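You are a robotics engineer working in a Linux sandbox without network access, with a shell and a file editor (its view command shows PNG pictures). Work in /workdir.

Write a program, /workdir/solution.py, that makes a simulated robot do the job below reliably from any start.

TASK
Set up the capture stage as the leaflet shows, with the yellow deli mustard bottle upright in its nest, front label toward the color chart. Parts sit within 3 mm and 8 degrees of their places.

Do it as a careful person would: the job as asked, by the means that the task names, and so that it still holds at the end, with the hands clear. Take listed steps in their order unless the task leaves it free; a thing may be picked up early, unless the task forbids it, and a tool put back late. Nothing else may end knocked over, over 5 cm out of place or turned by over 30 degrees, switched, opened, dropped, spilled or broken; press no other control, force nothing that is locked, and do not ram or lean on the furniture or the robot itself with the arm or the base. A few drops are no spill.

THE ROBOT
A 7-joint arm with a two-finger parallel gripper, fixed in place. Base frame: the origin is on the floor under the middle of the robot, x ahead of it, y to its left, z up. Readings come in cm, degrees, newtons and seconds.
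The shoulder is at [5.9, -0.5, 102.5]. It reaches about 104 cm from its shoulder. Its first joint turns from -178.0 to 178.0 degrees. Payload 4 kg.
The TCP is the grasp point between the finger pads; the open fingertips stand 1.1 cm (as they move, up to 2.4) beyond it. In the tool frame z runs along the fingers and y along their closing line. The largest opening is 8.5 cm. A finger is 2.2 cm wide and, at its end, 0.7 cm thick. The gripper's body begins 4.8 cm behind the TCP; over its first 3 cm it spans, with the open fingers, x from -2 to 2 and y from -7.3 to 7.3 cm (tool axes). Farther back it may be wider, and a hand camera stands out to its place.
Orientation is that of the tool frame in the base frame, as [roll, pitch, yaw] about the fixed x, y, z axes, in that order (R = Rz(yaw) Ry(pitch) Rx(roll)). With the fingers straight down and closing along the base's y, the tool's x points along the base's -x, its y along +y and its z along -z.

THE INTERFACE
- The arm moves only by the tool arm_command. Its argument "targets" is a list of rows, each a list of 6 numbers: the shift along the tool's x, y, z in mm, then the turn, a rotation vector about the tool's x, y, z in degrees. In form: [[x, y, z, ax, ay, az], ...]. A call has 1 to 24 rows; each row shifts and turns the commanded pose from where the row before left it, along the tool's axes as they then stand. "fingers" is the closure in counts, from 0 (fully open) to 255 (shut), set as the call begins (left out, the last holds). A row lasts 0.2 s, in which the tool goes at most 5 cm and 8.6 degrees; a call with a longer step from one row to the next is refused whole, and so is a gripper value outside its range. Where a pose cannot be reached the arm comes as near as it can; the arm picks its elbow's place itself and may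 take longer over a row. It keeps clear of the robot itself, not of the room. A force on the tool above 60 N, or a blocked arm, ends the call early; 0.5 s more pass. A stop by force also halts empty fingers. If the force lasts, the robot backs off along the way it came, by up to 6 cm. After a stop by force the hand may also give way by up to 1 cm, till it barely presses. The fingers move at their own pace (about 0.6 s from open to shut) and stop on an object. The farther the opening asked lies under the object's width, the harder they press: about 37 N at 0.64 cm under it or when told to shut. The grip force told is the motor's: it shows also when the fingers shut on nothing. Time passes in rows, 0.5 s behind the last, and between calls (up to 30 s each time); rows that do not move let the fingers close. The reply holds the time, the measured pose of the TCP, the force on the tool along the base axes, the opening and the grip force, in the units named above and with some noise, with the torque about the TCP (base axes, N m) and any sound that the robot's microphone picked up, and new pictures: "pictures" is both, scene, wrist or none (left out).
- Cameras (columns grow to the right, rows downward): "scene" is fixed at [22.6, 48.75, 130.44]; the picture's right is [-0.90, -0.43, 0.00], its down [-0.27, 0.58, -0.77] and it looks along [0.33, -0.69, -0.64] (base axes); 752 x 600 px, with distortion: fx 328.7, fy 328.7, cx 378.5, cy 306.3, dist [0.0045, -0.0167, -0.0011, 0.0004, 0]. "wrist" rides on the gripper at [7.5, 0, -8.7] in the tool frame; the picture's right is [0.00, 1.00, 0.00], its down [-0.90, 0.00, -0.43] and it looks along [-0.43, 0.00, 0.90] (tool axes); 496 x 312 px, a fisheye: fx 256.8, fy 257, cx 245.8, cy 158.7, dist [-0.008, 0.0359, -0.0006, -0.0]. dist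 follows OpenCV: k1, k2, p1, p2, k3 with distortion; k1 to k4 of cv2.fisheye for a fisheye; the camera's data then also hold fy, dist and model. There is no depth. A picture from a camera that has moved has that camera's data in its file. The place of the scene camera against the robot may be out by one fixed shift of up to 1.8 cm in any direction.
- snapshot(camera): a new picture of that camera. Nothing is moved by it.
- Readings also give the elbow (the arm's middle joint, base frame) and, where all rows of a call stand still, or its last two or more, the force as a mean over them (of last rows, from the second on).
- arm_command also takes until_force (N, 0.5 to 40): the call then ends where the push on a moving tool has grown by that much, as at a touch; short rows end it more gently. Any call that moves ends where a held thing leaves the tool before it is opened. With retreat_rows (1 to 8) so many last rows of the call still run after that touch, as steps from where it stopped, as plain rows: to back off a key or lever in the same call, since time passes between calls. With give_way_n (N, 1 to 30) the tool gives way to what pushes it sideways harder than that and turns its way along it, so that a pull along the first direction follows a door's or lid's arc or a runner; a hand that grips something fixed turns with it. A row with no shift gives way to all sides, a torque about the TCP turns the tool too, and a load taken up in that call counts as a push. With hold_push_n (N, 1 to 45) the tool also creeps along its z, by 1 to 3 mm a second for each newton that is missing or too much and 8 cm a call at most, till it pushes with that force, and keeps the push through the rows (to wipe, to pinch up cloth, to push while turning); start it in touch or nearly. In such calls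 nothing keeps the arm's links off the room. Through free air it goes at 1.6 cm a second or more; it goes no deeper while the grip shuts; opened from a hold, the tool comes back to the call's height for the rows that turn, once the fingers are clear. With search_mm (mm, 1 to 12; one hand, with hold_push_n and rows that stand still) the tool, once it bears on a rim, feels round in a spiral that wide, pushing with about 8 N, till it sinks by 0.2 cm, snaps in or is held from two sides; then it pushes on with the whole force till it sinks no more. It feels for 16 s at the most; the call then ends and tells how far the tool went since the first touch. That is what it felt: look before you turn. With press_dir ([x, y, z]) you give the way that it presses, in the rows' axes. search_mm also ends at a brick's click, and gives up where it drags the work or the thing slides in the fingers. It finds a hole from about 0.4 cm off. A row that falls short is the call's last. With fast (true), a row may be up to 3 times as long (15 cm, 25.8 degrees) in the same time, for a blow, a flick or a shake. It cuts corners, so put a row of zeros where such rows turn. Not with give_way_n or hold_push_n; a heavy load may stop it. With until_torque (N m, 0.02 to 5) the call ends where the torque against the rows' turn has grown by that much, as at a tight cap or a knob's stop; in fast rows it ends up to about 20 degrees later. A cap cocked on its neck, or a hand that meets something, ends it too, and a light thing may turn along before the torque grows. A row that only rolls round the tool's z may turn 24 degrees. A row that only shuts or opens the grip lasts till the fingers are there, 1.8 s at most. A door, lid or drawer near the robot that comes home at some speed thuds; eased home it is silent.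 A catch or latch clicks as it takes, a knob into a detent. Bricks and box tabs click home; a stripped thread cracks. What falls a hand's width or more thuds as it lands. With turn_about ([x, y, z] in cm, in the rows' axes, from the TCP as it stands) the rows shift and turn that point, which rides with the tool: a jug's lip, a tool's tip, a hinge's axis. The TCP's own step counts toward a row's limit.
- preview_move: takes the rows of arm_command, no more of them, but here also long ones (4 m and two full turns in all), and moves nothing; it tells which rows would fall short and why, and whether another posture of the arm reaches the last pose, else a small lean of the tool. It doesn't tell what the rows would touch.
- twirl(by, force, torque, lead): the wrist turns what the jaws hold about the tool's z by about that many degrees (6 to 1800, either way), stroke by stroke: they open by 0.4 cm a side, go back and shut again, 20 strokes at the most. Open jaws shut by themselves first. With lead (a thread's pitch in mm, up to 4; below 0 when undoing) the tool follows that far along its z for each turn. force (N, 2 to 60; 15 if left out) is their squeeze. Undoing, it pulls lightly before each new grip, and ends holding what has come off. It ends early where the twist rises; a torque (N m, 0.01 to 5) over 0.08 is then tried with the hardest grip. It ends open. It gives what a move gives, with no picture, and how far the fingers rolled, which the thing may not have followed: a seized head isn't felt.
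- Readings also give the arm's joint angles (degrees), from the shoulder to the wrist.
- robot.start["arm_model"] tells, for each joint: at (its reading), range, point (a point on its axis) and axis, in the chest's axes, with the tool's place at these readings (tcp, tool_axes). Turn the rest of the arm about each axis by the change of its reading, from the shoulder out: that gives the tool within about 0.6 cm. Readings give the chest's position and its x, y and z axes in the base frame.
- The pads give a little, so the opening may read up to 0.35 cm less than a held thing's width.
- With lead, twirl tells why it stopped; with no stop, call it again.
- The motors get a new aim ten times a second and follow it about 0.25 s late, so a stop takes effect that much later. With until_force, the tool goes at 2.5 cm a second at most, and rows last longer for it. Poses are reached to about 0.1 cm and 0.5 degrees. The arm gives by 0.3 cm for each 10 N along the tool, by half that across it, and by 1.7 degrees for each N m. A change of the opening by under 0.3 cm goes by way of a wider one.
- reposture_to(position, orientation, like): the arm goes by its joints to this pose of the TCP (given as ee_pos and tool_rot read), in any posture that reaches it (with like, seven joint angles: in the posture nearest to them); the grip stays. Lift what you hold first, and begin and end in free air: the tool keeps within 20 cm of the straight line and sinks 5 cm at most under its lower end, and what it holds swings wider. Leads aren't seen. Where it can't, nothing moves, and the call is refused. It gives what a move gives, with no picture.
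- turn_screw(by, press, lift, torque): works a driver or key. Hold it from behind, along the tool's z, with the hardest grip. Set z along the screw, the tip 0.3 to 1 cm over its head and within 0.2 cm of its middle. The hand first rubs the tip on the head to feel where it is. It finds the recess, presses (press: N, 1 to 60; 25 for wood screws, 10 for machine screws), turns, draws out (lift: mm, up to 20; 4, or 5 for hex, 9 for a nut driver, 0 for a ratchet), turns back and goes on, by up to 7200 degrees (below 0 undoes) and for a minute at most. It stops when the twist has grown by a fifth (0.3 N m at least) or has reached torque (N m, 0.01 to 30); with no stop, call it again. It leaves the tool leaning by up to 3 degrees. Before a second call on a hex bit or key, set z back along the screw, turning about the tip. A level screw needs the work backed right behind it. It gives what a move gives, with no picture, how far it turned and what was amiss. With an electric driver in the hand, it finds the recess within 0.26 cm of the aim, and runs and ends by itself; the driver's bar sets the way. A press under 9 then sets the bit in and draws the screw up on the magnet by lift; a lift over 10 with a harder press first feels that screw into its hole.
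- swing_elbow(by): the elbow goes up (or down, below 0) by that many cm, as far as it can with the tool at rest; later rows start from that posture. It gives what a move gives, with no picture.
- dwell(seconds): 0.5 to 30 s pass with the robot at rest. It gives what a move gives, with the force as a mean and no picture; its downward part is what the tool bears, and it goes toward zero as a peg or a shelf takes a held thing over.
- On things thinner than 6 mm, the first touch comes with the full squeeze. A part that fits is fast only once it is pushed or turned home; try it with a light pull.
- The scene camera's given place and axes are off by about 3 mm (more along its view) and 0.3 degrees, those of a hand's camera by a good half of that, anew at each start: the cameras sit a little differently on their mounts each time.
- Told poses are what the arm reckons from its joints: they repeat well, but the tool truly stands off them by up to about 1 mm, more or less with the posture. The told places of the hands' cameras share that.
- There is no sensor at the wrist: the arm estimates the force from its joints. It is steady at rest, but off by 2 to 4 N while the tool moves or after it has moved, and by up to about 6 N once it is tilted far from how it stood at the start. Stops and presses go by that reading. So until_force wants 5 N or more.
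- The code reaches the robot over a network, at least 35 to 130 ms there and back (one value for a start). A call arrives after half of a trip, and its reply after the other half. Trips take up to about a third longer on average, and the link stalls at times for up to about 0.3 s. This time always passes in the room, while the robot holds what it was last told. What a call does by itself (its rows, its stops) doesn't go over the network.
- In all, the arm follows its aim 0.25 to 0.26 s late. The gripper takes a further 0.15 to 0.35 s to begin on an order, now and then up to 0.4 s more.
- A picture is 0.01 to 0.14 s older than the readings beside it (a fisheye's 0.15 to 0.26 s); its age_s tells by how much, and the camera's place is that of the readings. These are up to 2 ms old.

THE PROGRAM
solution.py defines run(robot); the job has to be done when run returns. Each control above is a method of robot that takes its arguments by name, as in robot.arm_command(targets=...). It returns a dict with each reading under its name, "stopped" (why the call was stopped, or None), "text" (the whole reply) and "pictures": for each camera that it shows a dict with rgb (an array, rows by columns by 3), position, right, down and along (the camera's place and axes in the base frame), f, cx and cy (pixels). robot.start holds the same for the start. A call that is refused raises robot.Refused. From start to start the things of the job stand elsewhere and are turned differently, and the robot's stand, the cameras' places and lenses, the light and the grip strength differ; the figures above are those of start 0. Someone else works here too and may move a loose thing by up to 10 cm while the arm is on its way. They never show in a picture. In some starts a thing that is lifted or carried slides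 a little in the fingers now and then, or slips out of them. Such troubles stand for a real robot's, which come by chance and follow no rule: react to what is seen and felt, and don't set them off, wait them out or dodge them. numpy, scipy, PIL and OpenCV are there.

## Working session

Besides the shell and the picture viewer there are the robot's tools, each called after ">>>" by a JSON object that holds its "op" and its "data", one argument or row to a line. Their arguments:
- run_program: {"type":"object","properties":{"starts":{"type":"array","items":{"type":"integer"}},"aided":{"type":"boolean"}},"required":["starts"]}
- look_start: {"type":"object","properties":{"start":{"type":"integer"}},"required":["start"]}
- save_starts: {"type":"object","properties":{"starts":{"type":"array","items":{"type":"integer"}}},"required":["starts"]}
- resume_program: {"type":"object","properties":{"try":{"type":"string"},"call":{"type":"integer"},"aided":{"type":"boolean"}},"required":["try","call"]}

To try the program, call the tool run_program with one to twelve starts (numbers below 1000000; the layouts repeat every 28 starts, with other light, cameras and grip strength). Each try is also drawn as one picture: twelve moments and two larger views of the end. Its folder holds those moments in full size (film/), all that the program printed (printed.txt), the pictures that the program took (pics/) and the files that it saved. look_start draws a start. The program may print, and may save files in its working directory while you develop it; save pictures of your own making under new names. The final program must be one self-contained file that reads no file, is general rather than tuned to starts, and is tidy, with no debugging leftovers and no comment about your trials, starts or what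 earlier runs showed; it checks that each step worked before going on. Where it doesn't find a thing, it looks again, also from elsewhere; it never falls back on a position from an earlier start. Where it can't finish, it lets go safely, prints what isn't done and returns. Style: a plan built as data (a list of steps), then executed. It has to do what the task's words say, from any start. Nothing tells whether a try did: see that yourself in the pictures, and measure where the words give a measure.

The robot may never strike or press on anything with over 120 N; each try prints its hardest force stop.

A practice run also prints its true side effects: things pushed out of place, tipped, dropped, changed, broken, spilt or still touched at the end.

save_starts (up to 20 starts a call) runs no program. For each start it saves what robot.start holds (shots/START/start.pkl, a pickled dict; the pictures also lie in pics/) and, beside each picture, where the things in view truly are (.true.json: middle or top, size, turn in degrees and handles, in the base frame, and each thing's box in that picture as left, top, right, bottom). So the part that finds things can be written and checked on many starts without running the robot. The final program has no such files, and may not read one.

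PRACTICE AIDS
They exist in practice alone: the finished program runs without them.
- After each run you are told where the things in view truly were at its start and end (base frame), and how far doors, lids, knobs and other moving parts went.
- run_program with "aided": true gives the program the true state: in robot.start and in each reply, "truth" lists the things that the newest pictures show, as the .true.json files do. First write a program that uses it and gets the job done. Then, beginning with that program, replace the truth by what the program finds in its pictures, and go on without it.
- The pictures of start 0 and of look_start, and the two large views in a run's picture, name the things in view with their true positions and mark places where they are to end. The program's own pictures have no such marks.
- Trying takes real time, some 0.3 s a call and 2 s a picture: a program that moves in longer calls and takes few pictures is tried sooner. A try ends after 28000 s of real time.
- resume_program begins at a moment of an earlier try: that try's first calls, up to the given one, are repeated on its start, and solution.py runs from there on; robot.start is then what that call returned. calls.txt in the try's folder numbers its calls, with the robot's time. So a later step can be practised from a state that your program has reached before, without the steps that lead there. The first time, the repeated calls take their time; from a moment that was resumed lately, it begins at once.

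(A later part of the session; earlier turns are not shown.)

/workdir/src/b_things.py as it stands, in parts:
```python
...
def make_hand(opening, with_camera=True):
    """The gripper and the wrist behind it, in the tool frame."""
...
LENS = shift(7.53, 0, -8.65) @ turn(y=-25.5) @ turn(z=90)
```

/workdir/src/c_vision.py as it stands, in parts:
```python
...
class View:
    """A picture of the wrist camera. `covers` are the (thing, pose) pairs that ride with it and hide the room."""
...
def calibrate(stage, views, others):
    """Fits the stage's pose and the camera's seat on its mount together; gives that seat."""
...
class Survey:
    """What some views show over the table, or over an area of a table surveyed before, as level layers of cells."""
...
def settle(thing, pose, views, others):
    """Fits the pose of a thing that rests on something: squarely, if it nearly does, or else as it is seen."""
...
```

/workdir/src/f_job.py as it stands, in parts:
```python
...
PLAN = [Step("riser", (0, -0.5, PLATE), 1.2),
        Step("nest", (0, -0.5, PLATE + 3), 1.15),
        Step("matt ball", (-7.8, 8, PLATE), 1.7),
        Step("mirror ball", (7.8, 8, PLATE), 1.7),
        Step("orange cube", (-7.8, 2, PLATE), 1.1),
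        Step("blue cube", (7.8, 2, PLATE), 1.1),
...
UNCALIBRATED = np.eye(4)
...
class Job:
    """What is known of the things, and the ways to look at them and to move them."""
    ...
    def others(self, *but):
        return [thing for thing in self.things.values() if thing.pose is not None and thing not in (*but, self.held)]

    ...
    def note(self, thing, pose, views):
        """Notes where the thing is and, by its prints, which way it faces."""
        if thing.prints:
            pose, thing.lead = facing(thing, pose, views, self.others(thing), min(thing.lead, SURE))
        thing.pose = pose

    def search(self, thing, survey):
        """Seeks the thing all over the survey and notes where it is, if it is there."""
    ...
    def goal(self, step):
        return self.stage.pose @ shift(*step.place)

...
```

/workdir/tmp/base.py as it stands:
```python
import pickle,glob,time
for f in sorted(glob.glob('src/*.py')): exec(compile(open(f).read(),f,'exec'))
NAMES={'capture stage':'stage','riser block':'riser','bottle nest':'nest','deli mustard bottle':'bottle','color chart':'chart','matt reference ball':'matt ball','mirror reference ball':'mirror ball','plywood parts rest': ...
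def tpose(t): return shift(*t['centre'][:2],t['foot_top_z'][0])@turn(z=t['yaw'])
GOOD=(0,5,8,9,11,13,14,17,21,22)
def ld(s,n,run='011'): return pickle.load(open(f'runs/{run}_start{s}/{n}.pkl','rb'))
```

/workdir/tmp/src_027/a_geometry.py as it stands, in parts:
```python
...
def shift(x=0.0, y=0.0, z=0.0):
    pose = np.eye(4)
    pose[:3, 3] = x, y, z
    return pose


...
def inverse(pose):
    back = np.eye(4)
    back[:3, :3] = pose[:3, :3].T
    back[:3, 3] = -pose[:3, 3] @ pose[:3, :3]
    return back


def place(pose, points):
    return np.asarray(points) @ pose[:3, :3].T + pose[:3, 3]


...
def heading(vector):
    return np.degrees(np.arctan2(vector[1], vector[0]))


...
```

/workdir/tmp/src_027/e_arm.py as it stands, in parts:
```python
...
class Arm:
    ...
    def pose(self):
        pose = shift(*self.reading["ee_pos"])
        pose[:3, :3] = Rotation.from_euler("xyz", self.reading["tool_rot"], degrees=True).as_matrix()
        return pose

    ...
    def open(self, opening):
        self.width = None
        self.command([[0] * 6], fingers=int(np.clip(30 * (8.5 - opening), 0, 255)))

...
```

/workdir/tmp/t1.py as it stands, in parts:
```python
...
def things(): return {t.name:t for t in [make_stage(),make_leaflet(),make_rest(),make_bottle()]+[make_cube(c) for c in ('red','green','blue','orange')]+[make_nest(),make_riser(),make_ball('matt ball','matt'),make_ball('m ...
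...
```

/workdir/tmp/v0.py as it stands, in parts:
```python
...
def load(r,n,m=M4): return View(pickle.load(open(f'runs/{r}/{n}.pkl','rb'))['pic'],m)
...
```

>>> {"op": "run_program", "data": {
  "starts": [100,101,102,103,104,105,106,107]
}}

```text
start 100: the program ran to its end; ended at 581 s after 334 calls; force stops 0; side effects: none; picture: runs/028_start100/film.png
truly, at the start (base frame, cm): capture stage middle [57.1, 17.9, 75.6], turned -92.0 degrees; riser block middle [65.7, 3.4, 76.0], turned 89.0 degrees; bottle nest middle [43.4, -1.9, 75.5], turned -53.0 degrees; deli mustard bottle middle [58.9, 37.2, 83.7], turned 77.0 degrees; red marker cube middle [45.0, 36.4, 75.5], turned -164.0 degrees; green marker cube middle [43.3, 42.9, 75.5], turned -52.0 degrees; blue marker cube middle [40.5, 9.9, 75.5], turned 44.0 degrees; orange marker cube middle [46.0, 65.6, 75.5], turned -66.0 degrees; matt reference ball middle [56.8, -23.3, 78.9], turned 41.0 degrees; mirror reference ball middle [46.0, -16.1, 78.9], turned -128.0 degrees; color chart middle [58.0, -1.0, 77.4], turned -90.0 degrees; small marker board middle [60.3, 43.8, 74.2], turned -91.0 degrees; plywood parts rest middle [58.0, -7.0, 75.0], turned -90.0 degrees; capture stage leaflet middle [86.9, 16.7, 87.3], turned -74.0 degrees
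truly, at the end (base frame, cm): capture stage middle [57.1, 17.9, 75.6], turned -92.0 degrees; bottle nest middle [56.6, 17.9, 79.9], turned -92.0 degrees; deli mustard bottle middle [56.5, 17.9, 89.3], turned -92.0 degrees; red marker cube middle [49.6, 25.9, 76.9], turned 178.0 degrees; green marker cube middle [49.1, 10.3, 76.9], turned -92.0 degrees; blue marker cube middle [58.9, 10.0, 76.9], turned -1.0 degrees; orange marker cube middle [59.3, 25.6, 76.9], turned 178.0 degrees; matt reference ball middle [65.3, 25.5, 80.3], turned 84.0 degrees; mirror reference ball middle [64.9, 9.9, 80.3], turned -99.0 degrees; color chart middle [49.3, 18.1, 77.9], turned -92.0 degrees; plywood parts rest middle [58.0, -7.0, 75.0], turned -90.0 degrees; capture stage leaflet middle [86.9, 16.7, 87.3], turned -74.0 degrees
blue cube: it slipped out of the grip
The stage is set up.

start 101: the program ran to its end; ended at 658 s after 366 calls; force stops 0; side effects: none; picture: runs/028_start101/film.png
truly, at the start (base frame, cm): capture stage middle [69.0, 13.0, 75.6], turned -90.0 degrees; riser block middle [52.8, 7.4, 76.0], turned 133.0 degrees; bottle nest middle [59.1, -7.4, 75.5], turned 6.0 degrees; deli mustard bottle middle [74.4, 29.8, 83.7], turned 131.0 degrees; red marker cube middle [62.7, 44.1, 75.5], turned -140.0 degrees; green marker cube middle [67.5, 57.4, 75.5], turned 72.0 degrees; blue marker cube middle [62.8, 31.8, 75.5], turned 136.0 degrees; orange marker cube middle [55.3, 24.7, 75.5], turned -63.0 degrees; matt reference ball middle [63.8, -15.7, 78.9], turned -38.0 degrees; mirror reference ball middle [86.7, -11.9, 78.9], turned 177.0 degrees; color chart middle [73.1, -9.1, 77.4], turned -90.0 degrees; plywood parts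 rest middle [73.1, -15.1, 75.0], turned -90.0 degrees
truly, at the end (base frame, cm): capture stage middle [69.0, 13.0, 75.6], turned -90.0 degrees; riser block middle [68.5, 13.0, 77.4], turned 180.0 degrees; bottle nest middle [68.5, 13.0, 79.9], turned 90.0 degrees; deli mustard bottle middle [68.5, 13.1, 89.3], turned -90.0 degrees; red marker cube middle [61.2, 20.7, 76.9], turned 90.0 degrees; green marker cube middle [61.2, 5.2, 76.9], turned 90.0 degrees; blue marker cube middle [71.1, 5.2, 76.9], turned 0.0 degrees; orange marker cube middle [71.0, 20.7, 76.9], turned 179.0 degrees; matt reference ball middle [77.0, 20.8, 80.3], turned -8.0 degrees; mirror reference ball middle [77.1, 5.2, 80.3], turned -168.0 degrees; color chart middle [61.2, 13.0, 77.9], turned -90.0 degrees; plywood parts rest middle [73.1, -15.1, 75.0], turned -90.0 degrees
orange cube: it sits in the fingers so that it cannot be put there
blue cube: it slipped out of the grip
The stage is set up.

start 102: the program ran to its end; ended at 550 s after 315 calls; force stops 0; side effects: none; picture: runs/028_start102/film.png
truly, at the start (base frame, cm): capture stage middle [54.0, 13.0, 75.6], turned -90.0 degrees; riser block middle [41.9, -21.0, 76.0], turned -155.0 degrees; bottle nest middle [46.7, -10.0, 75.5], turned -100.0 degrees; deli mustard bottle middle [55.9, 35.3, 83.7], turned -24.0 degrees; red marker cube middle [40.5, 3.8, 75.5], turned -3.0 degrees; green marker cube middle [48.9, 56.7, 75.5], turned -144.0 degrees; blue marker cube middle [39.7, 46.8, 75.5], turned -106.0 degrees; orange marker cube middle [69.0, 23.1, 75.5], turned 39.0 degrees; matt reference ball middle [38.5, -10.3, 78.9], turned -148.0 degrees; mirror reference ball middle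 [68.7, -15.1, 78.9], turned -98.0 degrees; color chart middle [57.8, -6.1, 77.4], turned -91.0 degrees; small marker board middle [54.6, 38.2, 74.2], turned -78.0 degrees
truly, at the end (base frame, cm): capture stage middle [54.0, 13.0, 75.6], turned -90.0 degrees; riser block middle [53.5, 13.0, 77.4], turned -90.0 degrees; bottle nest middle [53.5, 13.0, 79.9], turned -90.0 degrees; deli mustard bottle middle [53.6, 12.9, 89.3], turned -91.0 degrees; red marker cube middle [46.3, 20.8, 76.9], turned 90.0 degrees; green marker cube middle [46.2, 5.2, 76.9], turned 179.0 degrees; blue marker cube middle [56.0, 5.2, 76.9], turned -90.0 degrees; orange marker cube middle [56.0, 20.8, 76.9], turned -89.0 degrees; matt reference ball middle [62.1, 20.8, 80.3], turned -118.0 degrees; mirror reference ball middle [62.0, 5.2, 80.3], turned -83.0 degrees; color chart middle [46.2, 13.0, 77.9], turned -90.0 degrees; plywood parts rest middle [57.7, -12.1, 75.0], turned -91.0 degrees; capture stage leaflet middle [84.2, 12.0, 87.3], turned -86.0 degrees
blue cube: it slipped out of the grip
The stage is set up.

start 103: the program ran to its end; ended at 640 s after 267 calls; force stops 0; side effects: none; picture: runs/028_start103/film.png
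truly, at the start (base frame, cm): capture stage middle [55.9, 12.8, 75.6], turned -92.0 degrees; riser block middle [72.6, -10.1, 76.0], turned 122.0 degrees; bottle nest middle [47.5, -7.6, 75.5], turned 151.0 degrees; deli mustard bottle middle [60.0, 34.4, 83.7], turned 177.0 degrees; red marker cube middle [44.6, 35.0, 75.5], turned 113.0 degrees; green marker cube middle [64.7, 57.0, 75.5], turned -40.0 degrees; blue marker cube middle [44.0, 47.1, 75.5], turned -146.0 degrees; orange marker cube middle [42.8, 29.2, 75.5], turned 29.0 degrees; matt reference ball middle [49.6, -25.0, 78.9], turned 74.0 degrees; mirror reference ball middle [64.3, -16.4, 79.8], turned 54.0 degrees; color chart middle [61.7, -5.0, 77.4], turned -88.0 degrees; plywood parts rest middle [61.9, -11.0, 75.0], turned -88.0 degrees
truly, at the end (base frame, cm): capture stage middle [55.9, 12.8, 75.6], turned -92.0 degrees; riser block middle [55.4, 12.9, 77.4], turned 178.0 degrees; bottle nest middle [55.3, 12.9, 79.9], turned -94.0 degrees; deli mustard bottle middle [60.0, 34.4, 83.7], turned 177.0 degrees; red marker cube middle [44.6, 35.0, 75.5], turned 113.0 degrees; green marker cube middle [64.7, 57.0, 75.5], turned -40.0 degrees; blue marker cube middle [44.0, 47.1, 75.5], turned -146.0 degrees; orange marker cube middle [42.8, 29.2, 75.5], turned 29.0 degrees; matt reference ball middle [64.1, 20.4, 80.3], turned 117.0 degrees; mirror reference ball middle [75.1, 7.2, 75.5], turned -32.0 degrees; color chart middle [61.7, -5.0, 77.4], turned -88.0 degrees; capture stage leaflet middle [87.7, 11.7, 87.3], turned -90.0 degrees; plywood parts rest middle [61.9, -11.0, 75.0], turned -88.0 degrees
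mirror ball: it slipped out of the grip
mirror ball: there is no way to grip it and bring it to its place
mirror ball: there is no way to grip it and bring it to its place
mirror ball: there is no way to grip it and bring it to its place
mirror ball: there is no way to grip it and bring it to its place
mirror ball: there is no way to grip it and bring it to its place
mirror ball: there is no way to grip it and bring it to its place
mirror ball: there is no way to grip it and bring it to its place
mirror ball: there is no way to grip it and bring it to its place
mirror ball: there is no way to grip it and bring it to its place
mirror ball: there is no way to grip it and bring it to its place
mirror ball: there is no way to grip it and bring it to its place
mirror ball: giving up
Not done: mirror ball, orange cube, blue cube, green cube, red cube, bottle, chart.

start 104: the program ran to its end; ended at 605 s after 346 calls; force stops 0; side effects: none; picture: runs/028_start104/film.png
truly, at the start (base frame, cm): capture stage middle [64.9, 6.1, 75.6], turned -88.0 degrees; riser block middle [54.1, -35.0, 76.0], turned 24.0 degrees; bottle nest middle [54.5, -12.5, 75.5], turned -87.0 degrees; deli mustard bottle middle [71.3, 26.0, 83.7], turned 110.0 degrees; red marker cube middle [48.3, 33.6, 75.5], turned -15.0 degrees; green marker cube middle [52.3, 23.7, 75.5], turned -102.0 degrees; blue marker cube middle [48.0, 43.7, 75.5], turned -103.0 degrees; orange marker cube middle [50.6, 15.7, 75.5], turned 160.0 degrees; matt reference ball middle [49.1, 0.0, 78.9], turned -144.0 degrees; mirror reference ball middle [62.5, -17.1, 78.9], turned 21.0 degrees; color chart middle [71.3, -14.8, 77.4], turned -91.0 degrees; plywood parts rest middle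 [71.2, -20.8, 75.0], turned -91.0 degrees
truly, at the end (base frame, cm): capture stage middle [64.9, 6.1, 75.6], turned -88.0 degrees; riser block middle [64.3, 6.1, 77.4], turned 92.0 degrees; bottle nest middle [64.3, 6.1, 79.9], turned -87.0 degrees; deli mustard bottle middle [64.4, 6.0, 89.3], turned -87.0 degrees; red marker cube middle [56.8, 13.6, 76.9], turned 3.0 degrees; green marker cube middle [57.4, -2.0, 76.9], turned -88.0 degrees; blue marker cube middle [67.2, -1.6, 76.9], turned 91.0 degrees; matt reference ball middle [72.5, 14.2, 80.3], turned -127.0 degrees; mirror reference ball middle [73.2, -1.4, 80.3], turned 38.0 degrees; color chart middle [57.1, 5.8, 77.9], turned -88.0 degrees; plywood parts rest middle [71.2, -20.7, 75.0], turned -91.0 degrees; capture stage leaflet middle [93.8, 5.6, 87.3], turned -87.0 degrees
orange cube: it sits in the fingers so that it cannot be put there
bottle: it slipped out of the grip
The stage is set up.

start 105: the program ran to its end; ended at 619 s after 358 calls; force stops 0; side effects: none; picture: runs/028_start105/film.png
truly, at the start (base frame, cm): capture stage middle [53.9, 25.6, 75.6], turned -91.0 degrees; riser block middle [38.6, 20.2, 76.0], turned 75.0 degrees; bottle nest middle [46.1, 6.1, 75.5], turned -54.0 degrees; deli mustard bottle middle [55.7, 45.3, 83.7], turned 1.0 degrees; red marker cube middle [37.5, 43.1, 75.5], turned -150.0 degrees; green marker cube middle [39.1, 54.9, 75.5], turned -67.0 degrees; blue marker cube middle [69.9, 36.3, 75.5], turned -179.0 degrees; orange marker cube middle [43.5, 69.4, 75.5], turned 42.0 degrees; matt reference ball middle [66.9, 2.7, 78.9], turned 1.0 degrees; mirror reference ball middle [36.7, 6.1, 78.9], turned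 48.0 degrees; color chart middle [57.7, 8.5, 77.4], turned -92.0 degrees; plywood parts rest middle [57.4, 2.6, 75.0], turned -92.0 degrees
truly, at the end (base frame, cm): capture stage middle [53.9, 25.6, 75.6], turned -91.0 degrees; riser block middle [53.5, 25.7, 77.4], turned 89.0 degrees; bottle nest middle [53.4, 25.6, 79.9], turned -91.0 degrees; deli mustard bottle middle [53.4, 25.5, 89.3], turned -91.0 degrees; red marker cube middle [46.3, 33.5, 76.9], turned 179.0 degrees; green marker cube middle [46.0, 18.0, 76.9], turned -91.0 degrees; blue marker cube middle [55.8, 17.8, 76.9], turned 90.0 degrees; orange marker cube middle [56.0, 33.4, 76.9], turned -91.0 degrees; matt reference ball middle [62.0, 33.3, 80.3], turned 30.0 degrees; mirror reference ball middle [61.8, 17.7, 80.3], turned 47.0 degrees; color chart middle [46.2, 25.8, 77.9], turned -91.0 degrees; plywood parts rest middle [57.4, 2.5, 75.0], turned -92.0 degrees; capture stage leaflet middle [85.7, 28.7, 87.3], turned -82.0 degrees
orange cube: it sits in the fingers so that it cannot be put there
bottle: it slipped out of the grip
The stage is set up.

start 106: the program ran to its end; ended at 521 s after 292 calls; force stops 0; side effects: none; picture: runs/028_start106/film.png
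truly, at the start (base frame, cm): capture stage middle [68.7, 12.1, 75.6], turned -88.0 degrees; riser block middle [75.4, -30.3, 76.0], turned 7.0 degrees; bottle nest middle [51.7, -1.3, 75.5], turned -64.0 degrees; deli mustard bottle middle [60.4, 36.1, 83.7], turned 100.0 degrees; red marker cube middle [58.0, 60.8, 75.5], turned -152.0 degrees; green marker cube middle [51.9, 22.5, 75.5], turned 163.0 degrees; blue marker cube middle [51.4, 14.8, 75.5], turned 141.0 degrees; orange marker cube middle [48.6, 39.2, 75.5], turned 7.0 degrees; matt reference ball middle [72.6, -20.3, 78.9], turned -136.0 degrees; mirror reference ball middle [55.7, -26.4, 78.9], turned -167.0 degrees; color chart middle [66.3, -5.3, 77.4], turned -89.0 degrees; plywood parts rest middle [66.4, -11.3, 75.0], turned -89.0 degrees
truly, at the end (base frame, cm): capture stage middle [68.7, 12.1, 75.6], turned -88.0 degrees; riser block middle [68.2, 12.1, 77.4], turned 92.0 degrees; bottle nest middle [68.2, 12.1, 79.9], turned -88.0 degrees; deli mustard bottle middle [68.2, 12.2, 89.3], turned -87.0 degrees; red marker cube middle [60.7, 19.6, 76.9], turned -178.0 degrees; green marker cube middle [61.2, 4.0, 76.9], turned -178.0 degrees; blue marker cube middle [71.0, 4.4, 76.9], turned 92.0 degrees; matt reference ball middle [76.4, 20.2, 80.3], turned -104.0 degrees; mirror reference ball middle [77.0, 4.6, 80.3], turned -134.0 degrees; color chart middle [60.9, 11.8, 77.9], turned -88.0 degrees; plywood parts rest middle [66.4, -11.3, 75.0], turned -89.0 degrees; capture stage leaflet middle [95.3, 10.8, 87.3], turned -96.0 degrees
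The stage is set up.

start 107: the program ran to its end; ended at 534 s after 315 calls; force stops 0; side effects: none; picture: runs/028_start107/film.png
truly, at the start (base frame, cm): capture stage middle [63.6, 9.2, 75.6], turned -93.0 degrees; riser block middle [54.0, -31.1, 76.0], turned -84.0 degrees; bottle nest middle [54.2, -9.5, 75.5], turned -110.0 degrees; deli mustard bottle middle [69.2, 28.3, 83.7], turned 61.0 degrees; red marker cube middle [58.3, 40.8, 75.5], turned 163.0 degrees; green marker cube middle [63.9, 47.9, 75.5], turned -72.0 degrees; blue marker cube middle [48.8, 11.8, 75.5], turned 166.0 degrees; orange marker cube middle [49.8, 24.6, 75.5], turned -61.0 degrees; matt reference ball middle [55.5, -23.8, 78.9], turned 113.0 degrees; mirror reference ball middle [79.7, -9.6, 78.9], turned 23.0 degrees; color chart middle [66.6, -13.1, 77.4], turned -90.0 degrees; plywood parts rest middle [66.6, -19.1, 75.0], turned -90.0 degrees
truly, at the end (base frame, cm): capture stage middle [63.6, 9.2, 75.6], turned -93.0 degrees; riser block middle [63.2, 9.2, 77.4], turned -2.0 degrees; bottle nest middle [63.2, 9.3, 79.9], turned -93.0 degrees; deli mustard bottle middle [63.2, 9.3, 89.3], turned -92.0 degrees; red marker cube middle [56.2, 17.4, 76.9], turned 87.0 degrees; green marker cube middle [55.5, 1.7, 76.9], turned -3.0 degrees; blue marker cube middle [65.3, 1.3, 76.9], turned 87.0 degrees; orange marker cube middle [66.0, 16.9, 76.9], turned -94.0 degrees; matt reference ball middle [72.0, 16.7, 80.3], turned 155.0 degrees; mirror reference ball middle [71.3, 1.1, 80.3], turned 36.0 degrees; color chart middle [55.8, 9.6, 77.9], turned -93.0 degrees; plywood parts rest middle [66.6, -19.1, 75.0], turned -90.0 degrees
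The stage is set up.
```

View /workdir/runs/028_start103/film.png

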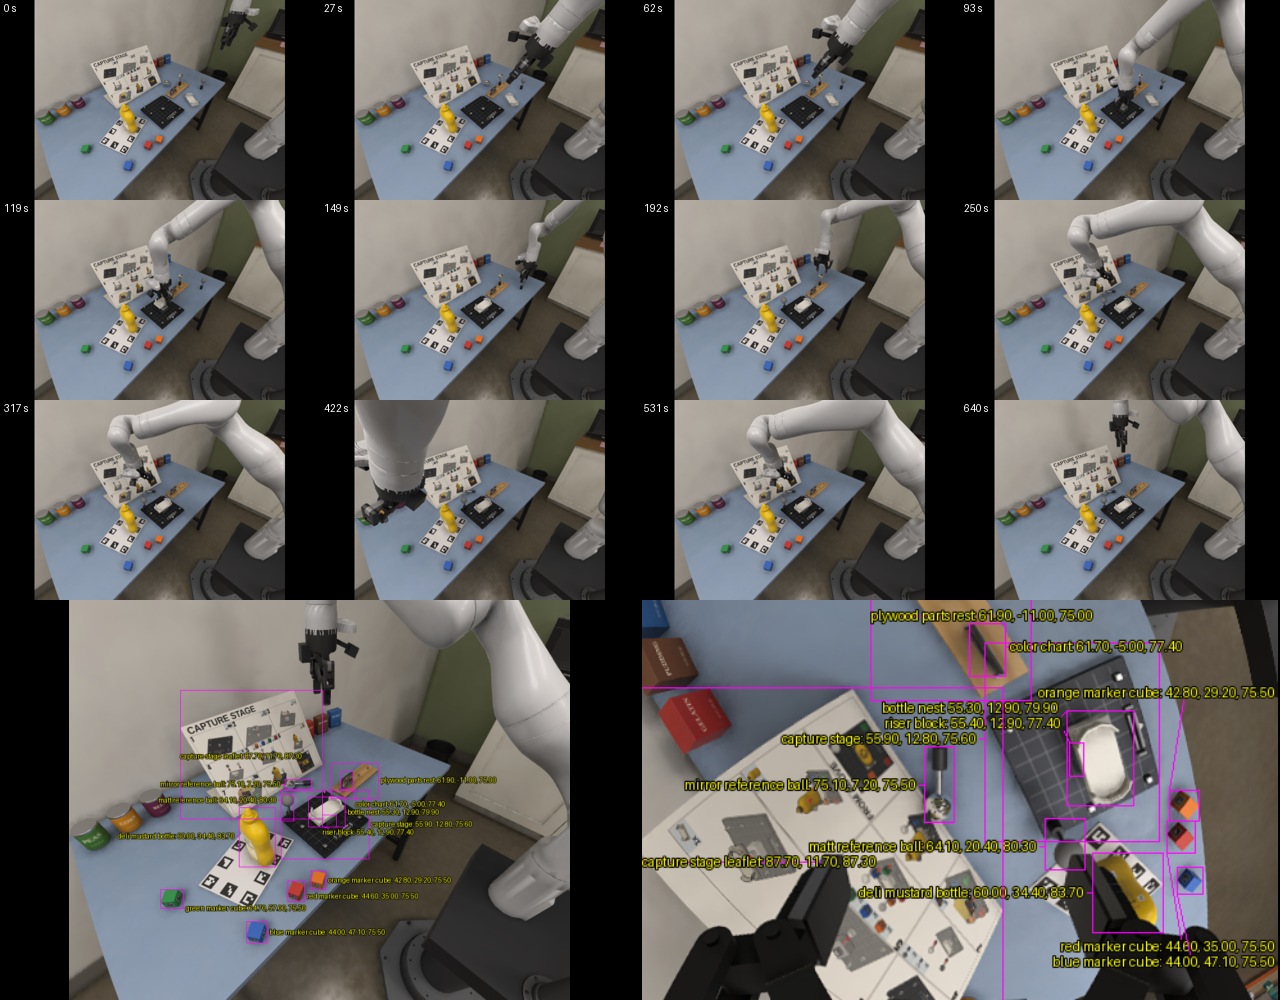

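```bash
cd /workdir; ls runs/028_start103 runs/028_start103/pics | head -120; cut -c1-200 runs/028_start103/calls.txt | sed -n 60,130p
```

```text
runs/028_start103:
calls.txt
film
film.png
pics
printed.txt
solution.py

runs/028_start103/pics:
000_scene.json
000_scene.png
000_wrist.json
000_wrist.png
004_wrist.json
004_wrist.png
008_wrist.json
008_wrist.png
010_wrist.json
010_wrist.png
013_wrist.json
013_wrist.png
015_wrist.json
015_wrist.png
018_wrist.json
018_wrist.png
021_wrist.json
021_wrist.png
025_wrist.json
025_wrist.png
034_wrist.json
034_wrist.png
043_wrist.json
043_wrist.png
046_wrist.json
046_wrist.png
048_wrist.json
048_wrist.png
057_wrist.json
057_wrist.png
064_wrist.json
064_wrist.png
072_wrist.json
072_wrist.png
077_wrist.json
077_wrist.png
079_wrist.json
079_wrist.png
088_wrist.json
088_wrist.png
094_wrist.json
094_wrist.png
102_wrist.json
102_wrist.png
107_wrist.json
107_wrist.png
109_wrist.json
109_wrist.png
117_wrist.json
117_wrist.png
125_wrist.json
125_wrist.png
132_wrist.json
132_wrist.png
143_wrist.json
143_wrist.png
147_wrist.json
147_wrist.png
149_wrist.json
149_wrist.png
152_wrist.json
152_wrist.png
154_wrist.json
154_wrist.png
158_wrist.json
158_wrist.png
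163_wrist.json
163_wrist.png
165_wrist.json
165_wrist.png
167_wrist.json
167_wrist.png
169_wrist.json
169_wrist.png
171_wrist.json
171_wrist.png
174_wrist.json
174_wrist.png
177_wrist.json
177_wrist.png
179_wrist.json
179_wrist.png
183_wrist.json
183_wrist.png
185_wrist.json
185_wrist.png
187_wrist.json
187_wrist.png
191_wrist.json
191_wrist.png
195_wrist.json
195_wrist.png
197_wrist.json
197_wrist.png
199_wrist.json
199_wrist.png
202_wrist.json
202_wrist.png
204_wrist.json
204_wrist.png
206_wrist.json
206_wrist.png
208_wrist.json
208_wrist.png
212_wrist.json
212_wrist.png
214_wrist.json
214_wrist.png
216_wrist.json
216_wrist.png
220_wrist.json
60 120.2 s arm_command
61 124.1 s arm_command
62 124.8 s arm_command
63 128.4 s arm_command
64 129.4 s arm_command
65 131.5 s arm_command
66 132.9 s arm_command
67 134.2 s arm_command
68 135.4 s arm_command
69 136.1 s arm_command
70 140.3 s arm_command
71 141.5 s arm_command
72 144.7 s arm_command
73 145.6 s arm_command
74 146.3 s arm_command
75 147.4 s arm_command
76 149.3 s arm_command
77 150.5 s arm_command
78 152.3 s arm_command
79 153.1 s arm_command
80 154.6 s arm_command
81 155.5 s arm_command
82 163.1 s arm_command
83 166.7 s arm_command
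84 167.6 s arm_command
85 168.3 s arm_command
86 171.6 s arm_command
87 172.3 s arm_command
88 173.6 s arm_command
89 174.6 s arm_command
90 177.3 s arm_command
91 178.5 s arm_command
92 179.8 s arm_command
93 180.9 s arm_command
94 181.7 s arm_command
95 184.6 s arm_command
96 186.1 s arm_command
97 189.4 s arm_command
98 190.5 s arm_command
99 191.7 s arm_command
100 192.4 s arm_command
101 193.9 s arm_command
102 195.8 s arm_command
103 197.0 s arm_command
104 198.6 s arm_command
105 199.4 s arm_command
106 201.0 s arm_command
107 201.7 s arm_command
108 205.9 s arm_command
109 206.8 s arm_command
110 207.6 s arm_command
111 208.7 s arm_command
112 210.1 s arm_command
113 211.2 s arm_command
114 212.6 s arm_command
115 213.6 s arm_command
116 215.3 s arm_command
117 216.1 s arm_command
118 221.9 s arm_command
119 224.1 s arm_command
120 224.8 s arm_command
121 227.4 s arm_command
122 228.1 s arm_command
123 233.7 s arm_command
124 234.4 s arm_command
125 238.8 s arm_command
126 239.6 s arm_command
127 245.4 s arm_command
128 249.8 s arm_command
129 250.5 s arm_command
130 257.7 s arm_command
```

```bash
cd /workdir && python3 - <<'EOF'
from PIL import Image
import glob
fs=['117','125','132','143','147','149','152','154','158']
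W,H=496,312
im=Image.new('RGB',(W*3,H*3))
for k,f in enumerate(fs):
    im.paste(Image.open(f'runs/028_start103/pics/{f}_wrist.png').convert('RGB'),((k%3)*W,(k//3)*H))
im.save('tmp/a.png')
EOF
cat tmp/dev.py; cat tmp/ov.py; cat runs/028_start103/pics/143_wrist.json
```

```text
# ---- development logging
import pickle, time, sys, traceback
NAMES={'capture stage':'stage','riser block':'riser','bottle nest':'nest','deli mustard bottle':'bottle','color chart':'chart','matt reference ball':'matt ball','mirror reference ball':'mirror ball','plywood parts rest':'parts rest','small marker board':'marker board','capture stage leaflet':'leaflet',**{f'{c} marker cube':f'{c} cube' for c in ('red','green','blue','orange')}}
np.set_printoptions(suppress=True,linewidth=200,precision=2)
LOG=open('log.txt','w'); D=dict(n=0,truth={},job=None,calls=0,t0=time.process_time())
def log(*a): print(f"[{D['calls']} {D['job'].arm.reading['t']:.0f}s c{time.process_time()-D['t0']:.0f}]",*a,file=LOG,flush=True)
def terr(t,pose):
    T=D['truth'].get(t.name)
    if T is None or pose is None: return ''
    per=360/max(t.symmetry,1); ey=(heading(pose[:,0])-T['yaw']+per/2)%per-per/2 if t.symmetry else 0
    return f"err {(place(pose,t.middle)-T['centre'])} yaw {ey:.1f} tilt {angle_between(pose[:3,2],UP):.1f}/{T['tilt']}"
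def hook(cls,name,after,before=None):
    f=getattr(cls,name)
    def g(self,*a,**k):
        if before: before(self,*a,**k)
        try: r=f(self,*a,**k)
        except Exception as e:
            if not getattr(e,'logged',0): log('EXC in',name,repr(e),D['job'].arm.reading['text'][:420].replace('\n',' | ')); e.logged=1
            raise
        if after: after(self,r,*a,**k)
        return r
    setattr(cls,name,g)
def _look(self,v):
    D['n']+=1; r=self.arm.reading; D['truth']={NAMES.get(t['name'],t['name']):t for t in r.get('truth',[])}
    pickle.dump(dict(pic=v.lens,pose=self.arm.pose,opening=self.arm.opening,truth=D['truth'],mount=self.mount,table=v.table_colour,held=self.held and self.held.name,grip=self.grip,poses={n:t.pose for n,t in self.things.items()},seated=[t.name for t in self.seated],leads={n:t.lead for n,t in self.things.items()},call=D['calls']),open(f"v{D['n']}.pkl",'wb'))
    log('look',D['n'],self.arm.pose[:3,3],'J',np.round(r['joint angles']).astype(int),'op',r['opening'])
hook(Job,'look',_look)
def _pre(self,rows,**k): D['calls']+=1
def _cmd(self,r,rows,**k):
    if self.reading['stopped'] : log('STOP',self.reading['stopped'],self.pose[:3,3],self.reading['wrist_force'])
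    for key in ('sound','sounds'):
        if self.reading.get(key): log('SOUND',self.reading[key])
hook(Arm,'command',_cmd,_pre)
def _str(self,r,pose): D['calls']+=1; log('straighten',self.reading['joint angles'])
hook(Arm,'straighten',_str)
hook(Arm,'follow',None)
hook(Arm,'sweep',None)
hook(Arm,'feel',lambda s,r,pose,*a,**k: log('  feel',r,s.pose[:3,3]-pose[:3,3],turn_of(s.pose@inverse(pose)),'F',s.reading['wrist_force']))
hook(Arm,'close',lambda s,r: log('  closed',s.opening,s.reading['grip_force']))
hook(Job,'search',lambda s,r,t,sv: log('search',t.name,t.pose is not None,t.pose is not None and f"{t.pose[:3,3]} like {likeness(t,t.pose,sv.views,s.others(t)):.2f} lead {t.lead:.2f} {terr(t,t.pose)}"))
hook(Job,'confirm',lambda s,r,t,vs: log('confirm',t.name,r,t.pose[:3,3],f"like {likeness(t,t.pose,vs,s.others(t)):.2f} lead {t.lead:.2f}",terr(t,t.pose)))
hook(Job,'take_stock',lambda s,r: log('mount',s.mount[:3,3],turn_of(s.mount),'stage',s.stage.pose[:3,3],heading(s.stage.pose[:,0])))
def _mg(s,r,v):
    p=s.arm.pose@inverse(s.grip); q=inverse(s.grip); vt=edge_votes(s.held,p,v,[])[1]
    log('  grip',True,f"votes {vt.mean():.2f}/{len(vt)}",'in tool',place(q,s.held.middle),terr(s.held,p))
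hook(Job,'measure_grip',_mg)
hook(Job,'measure_stage',lambda s,r,v: log('  stage',s.stage.pose[:3,3],f'{heading(s.stage.pose[:,0]):.2f}'))
def _nm(s,r,step):
    t,m,final=r; a=spin_and_lean(t.pose@m.grip); b=spin_and_lean(m.goal@m.grip)
    log('MOVE',t.name,final,f'cost {m.cost:.1f} w {m.width} roll {m.roll:.0f} spin {a[0]:.0f}->{b[0]:.0f} lean {a[1]}->{b[1]}',t.pose[:3,3],'->',m.goal[:3,3])
hook(Job,'next_move',_nm)
def _way(s,r,pose,roll,level):
    if s.held: log('  way',len(r),f'top {max(p[2,3] for p in r):.1f} swing {s.arm.swing(pose,roll):.0f} strain {max(strain(p) for p in r):.1f} roll {s.arm.roll:.0f}->{roll:.0f}')
hook(Job,'way_to',_way)
def _sits(s,r,step,vs):
    t=s.things[step.part]; g=s.goal(step); p=fit(t,g,vs,s.others(t),np.array([0.5,0.5,0.01,0,0,5 if t.symmetry else 0]),reaches=(5,3,2,1.5))
    log('SITS',t.name,r,np.array(gap(t,p,g)),f"like {likeness(t,p,vs,s.others(t)):.2f}",terr(t,g))
hook(Job,'sits',_sits)
for _n in 'find look_again inspect put_away lower_and_release set_down check_all'.split():
    hook(Job,_n,None,lambda s,*a,_n=_n: log('>>',_n,getattr(a[0],'name','') if a else ''))
for _n in 'pick insert grasp_at look_at carry_out'.split(): hook(Job,_n,None)
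hook(Job,'__init__',lambda s,r,robot: D.update(job=s))
_run=run
def run(robot):
    try: _run(robot)
    except Exception: traceback.print_exc(file=LOG); print(traceback.format_exc()[-600:])
    log('END'); LOG.close()
#RESUME
_init=Job.__init__
def _resume(self,robot):
    _init(self,robot)
    if not globals().get('RESUME'): return
    run,n,lost=RESUME; ld=lambda k: pickle.load(open(f'/workdir/runs/{run}/v{k}.pkl','rb'))
    def vw(d): return View(d['pic'],d['mount'],[(make_hand(round(d['opening'],1),False),d['pose'])],d['table'])
    d=ld(n); self.mount,self.table_colour=d['mount'],d['table']; self.table=Survey([vw(ld(k)) for k in range(1,7)]) if not globals().get('BASE') else Survey([vw(pickle.load(open(f'/workdir/runs/{BASE}/v{k}.pkl','rb'))) for k in range(1,7)])
    for k,p in d['poses'].items(): self.things[k].pose,self.things[k].lead=p,d.get('leads',{}).get(k,SURE*(k!=lost))
    self.seated={self.things[k] for k in d['seated']}; D['calls']=d['call']
    if lost:
        first=[1]; _eh=self.empty_hand
        self.empty_hand=lambda: self.things[lost] if first and first.pop() else _eh()
Job.__init__=_resume
exec(open('tmp/base.py').read())
import sys
class R: start=None; Refused=KeyError
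def loadv(run,n):
    d=pickle.load(open(f'runs/{run}/v{n}.pkl','rb')); J=Job(R); 
    for k,p in d['poses'].items(): J.things[k].pose=p
    cov=[(make_hand(round(d['opening'],1),False),d['pose'])]
    if d['held']: J.held=J.things[d['held']]; J.held.pose=d['pose']@inverse(d['grip']); cov.append((J.held,J.held.pose))
    return d,J,View(d['pic'],d['mount'],cov,d['table'])
if __name__=='__main__':
    ims=[]
    for a in sys.argv[2:]:
        n,name=(a+':').split(':')[:2]; d,J,v=loadv(sys.argv[1],n)
        im=v.lens['rgb'][:,:,::-1].copy()
        if not name: ims.append(cv2.copyMakeBorder(cv2.resize(im,(400,252)),74,74,0,0,0)); cv2.putText(ims[-1],a,(5,20),0,.6,(0,255,255),1); continue
        t=[x for k,x in J.things.items() if k.startswith(name)][0]; oth=J.others(t)
        P,G,off,w=v.marks(t,t.pose,2.5,oth); uv=v.pixels(P); al=v.pixels(place(t.pose,t.corners)); c=(al.min(0)+al.max(0))/2; size=max(np.ptp(al,axis=0).max()*1.3,110); sc=400/size
        M=np.array([[sc,0,200-c[0]*sc],[0,sc,200-c[1]*sc]]); im=cv2.warpAffine(im,M,(400,400),flags=cv2.INTER_CUBIC)
        for p,o,ww in zip((uv-c)*sc+200,off,w): cv2.circle(im,tuple(p.round().astype(int)),1,(0,200,0) if ww>.25 and abs(o)<1.3 else (0,0,255),-1)
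        e=np.mean(np.minimum(2*w,1)*ramp(abs(off),2,.7)); cols={k:np.mean(v.shows(t,t.pose,k,*s,oth)).round(2) for k,s in skin(t).items()}
        cv2.putText(im,f'{a} e{e:.2f} '+' '.join(f'{k} {x:.2f}' for k,x in cols.items()),(5,20),0,.5,(0,255,255),1); ims.append(im)
    cols=min(4,len(ims))
    while len(ims)%cols: ims.append(ims[0]*0)
    cv2.imwrite('tmp/a.png',np.vstack([np.hstack(ims[i:i+cols]) for i in range(0,len(ims),cols)]))
{"position": [59.67, 11.68, 105.14], "right": [0.8654, 0.501, -0.0034], "down": [0.4535, -0.7804, 0.4305], "along": [0.213, -0.3741, -0.9026], "f": 256.8, "cx": 245.8, "cy": 158.7, "fy": 257.0, "dist": [-0.008, 0.0359, -0.0006, -0.0], "model": "fisheye", "age_s": 0.171}
```

View /workdir/tmp/a.png

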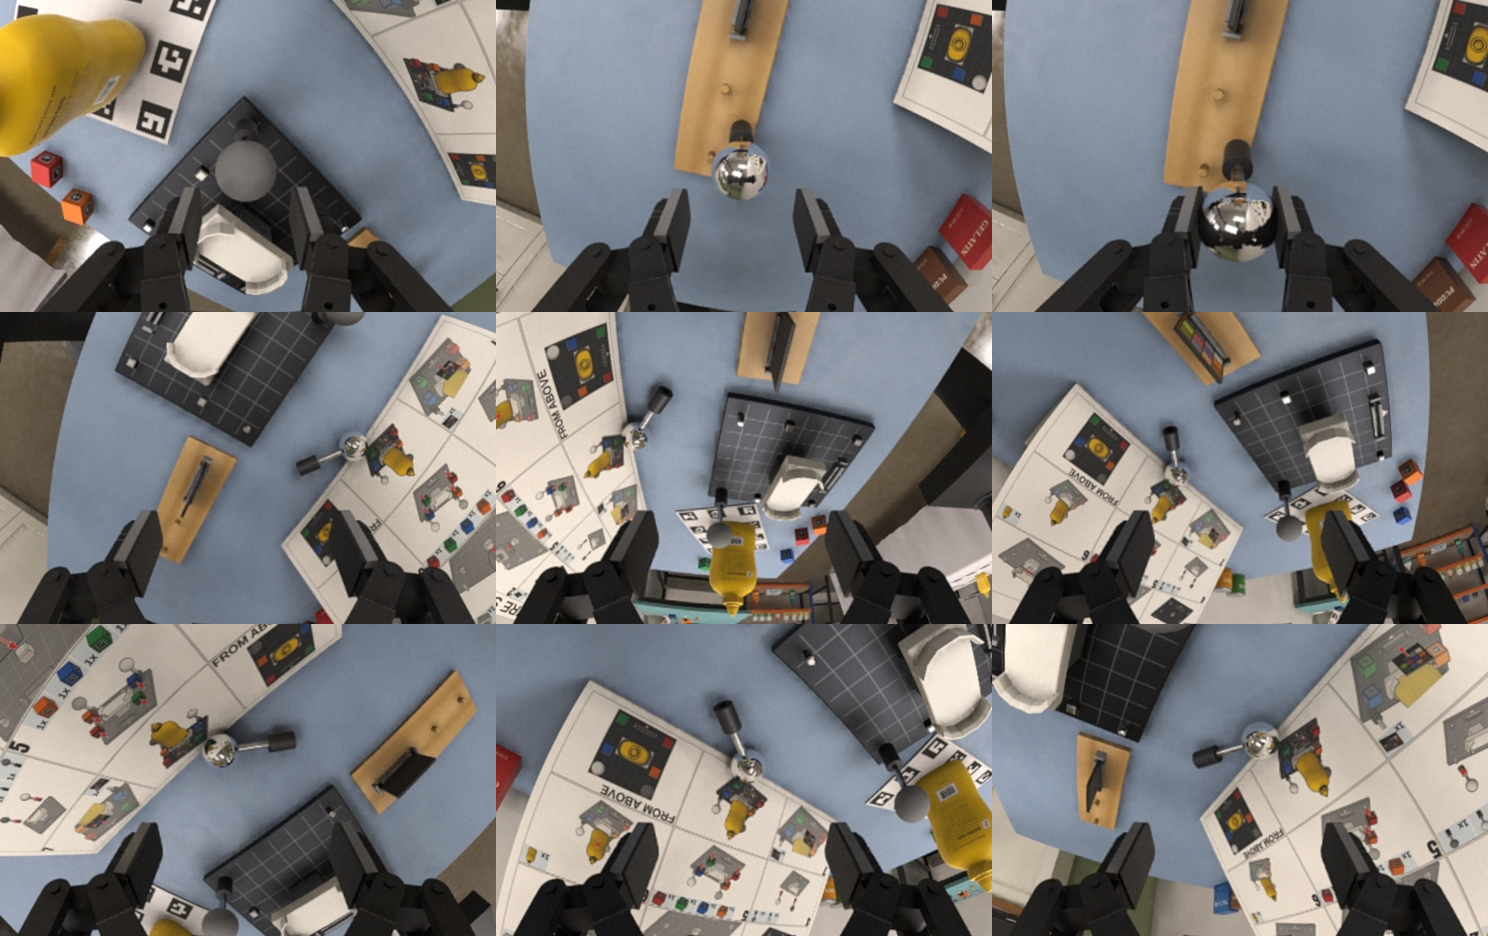

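```bash
cd /workdir && cat tmp/base.py && cat > tmp/mkstate.py <<'EOF'
# state pickles from the pictures of a clean run: mkstate.py RUN seated,.. lost pic,pic,pic
exec(open('tmp/ov.py').read().split("if __name__")[0])
import json
from PIL import Image
np.set_printoptions(suppress=True,precision=2,linewidth=200)
def pic(run,f):
    p=json.load(open(f'runs/{run}/pics/{f}_wrist.json')); p['rgb']=np.array(Image.open(f'runs/{run}/pics/{f}_wrist.png').convert('RGB')); return p
def vw(p,mount=UNCALIBRATED,tc=None,op=8.5):
    v=View(p,mount,[],tc) if tc is not None else None
    told=shift(*p['position']); u,_,w=np.linalg.svd(np.array([p['right'],p['down'],p['along']]).T); told[:3,:3]=u@w
    hand=told@inverse(LENS); v=View(p,mount,[(make_hand(op,False),hand)],tc); v.hand=hand; return v
def state(run):
    fs=sorted(f.split('/')[-1][:3] for f in glob.glob(f'runs/{run}/pics/*_wrist.png'))[1:9]
    vs=[vw(pic(run,f)) for f in fs]; J=Job(R)
    J.search(J.stage,Survey(vs[:1])); J.table=Survey(vs[:6])
    for t in J.things.values(): J.search(t,J.table)
    J.table_colour=np.median([v.table_colour for v in vs[:6]],axis=0)
    J.mount=calibrate(J.stage,vs,J.others(J.stage)); J.note(J.stage,J.stage.pose,vs)
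    for t in J.others(J.stage): t.pose=settle(t,t.pose,vs,J.others(t))
    return J,vs
def dump(J,run,n,v,call=0):
    pickle.dump(dict(pic=v.lens,pose=v.hand,opening=8.5,truth={},mount=J.mount,table=J.table_colour,held=None,grip=None,poses={k:t.pose for k,t in J.things.items()},seated=[t.name for t in J.seated],leads={k:t.lead for k,t in J.things.items()},call=call),open(f'runs/{run}/v{n}.pkl','wb'))
if __name__=='__main__':
    run=sys.argv[1]; J,vs=state(run)
    for k in range(6): dump(J,run,k+1,vs[k])
    for s in PLAN:
        if s.part in sys.argv[2].split(','): t=J.things[s.part]; t.pose=J.goal(s); J.seated.add(t)
    lost=J.things[sys.argv[3]]; ws=[vw(pic(run,f),J.mount,J.table_colour) for f in sys.argv[4].split(',')]
    lost.pose=None; J.search(lost,Survey(ws,J.table)); print(lost.pose)
    dump(J,run,99,ws[0])
    for k,t in J.things.items(): print(k,None if t.pose is None else (place(t.pose,t.middle),round(heading(t.pose[:,0]))))
EOF
python3 tmp/mkstate.py 028_start103 "riser,nest,matt ball" "mirror ball" 143,147,149,152 && python3 tmp/ov.py 028_start103 99:mirror 99:leaflet
```

```text
import pickle,glob,time
for f in sorted(glob.glob('src/*.py')): exec(compile(open(f).read(),f,'exec'))
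NAMES={'capture stage':'stage','riser block':'riser','bottle nest':'nest','deli mustard bottle':'bottle','color chart':'chart','matt reference ball':'matt ball','mirror reference ball':'mirror ball','plywood parts rest':'parts rest','small marker board':'marker board','capture stage leaflet':'leaflet',**{f'{c} marker cube':f'{c} cube' for c in ('red','green','blue','orange')}}
def tpose(t): return shift(*t['centre'][:2],t['foot_top_z'][0])@turn(z=t['yaw'])
GOOD=(0,5,8,9,11,13,14,17,21,22)
def ld(s,n,run='011'): return pickle.load(open(f'runs/{run}_start{s}/{n}.pkl','rb'))
[[ 0.06 -0.85  0.52 72.63]
 [ 0.1   0.52  0.85  2.89]
 [-0.99  0.    0.12 74.96]
 [ 0.    0.    0.    1.  ]]
stage (array([56.04, 12.76, 75.54]), -92)
leaflet (array([88.28, 11.69, 87.25]), -90)
marker board (array([60.91, 37.97, 74.2 ]), 112)
parts rest (array([ 62.03, -11.08,  74.45]), 92)
bottle (array([60.14, 34.32, 83.7 ]), 178)
chart (array([61.75, -5.11, 77.4 ]), -89)
red cube (array([44.75, 34.96, 75.5 ]), 22)
green cube (array([64.82, 56.96, 75.5 ]), 50)
blue cube (array([44.09, 47.03, 75.5 ]), 33)
orange cube (array([42.96, 29.17, 75.5 ]), 28)
nest (array([55.54, 12.78, 79.94]), -92)
riser (array([55.54, 12.78, 77.49]), -92)
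matt ball (array([64.29, 20.3 , 80.3 ]), -92)
mirror ball (array([75.17,  7.06, 75.53]), 59)
```

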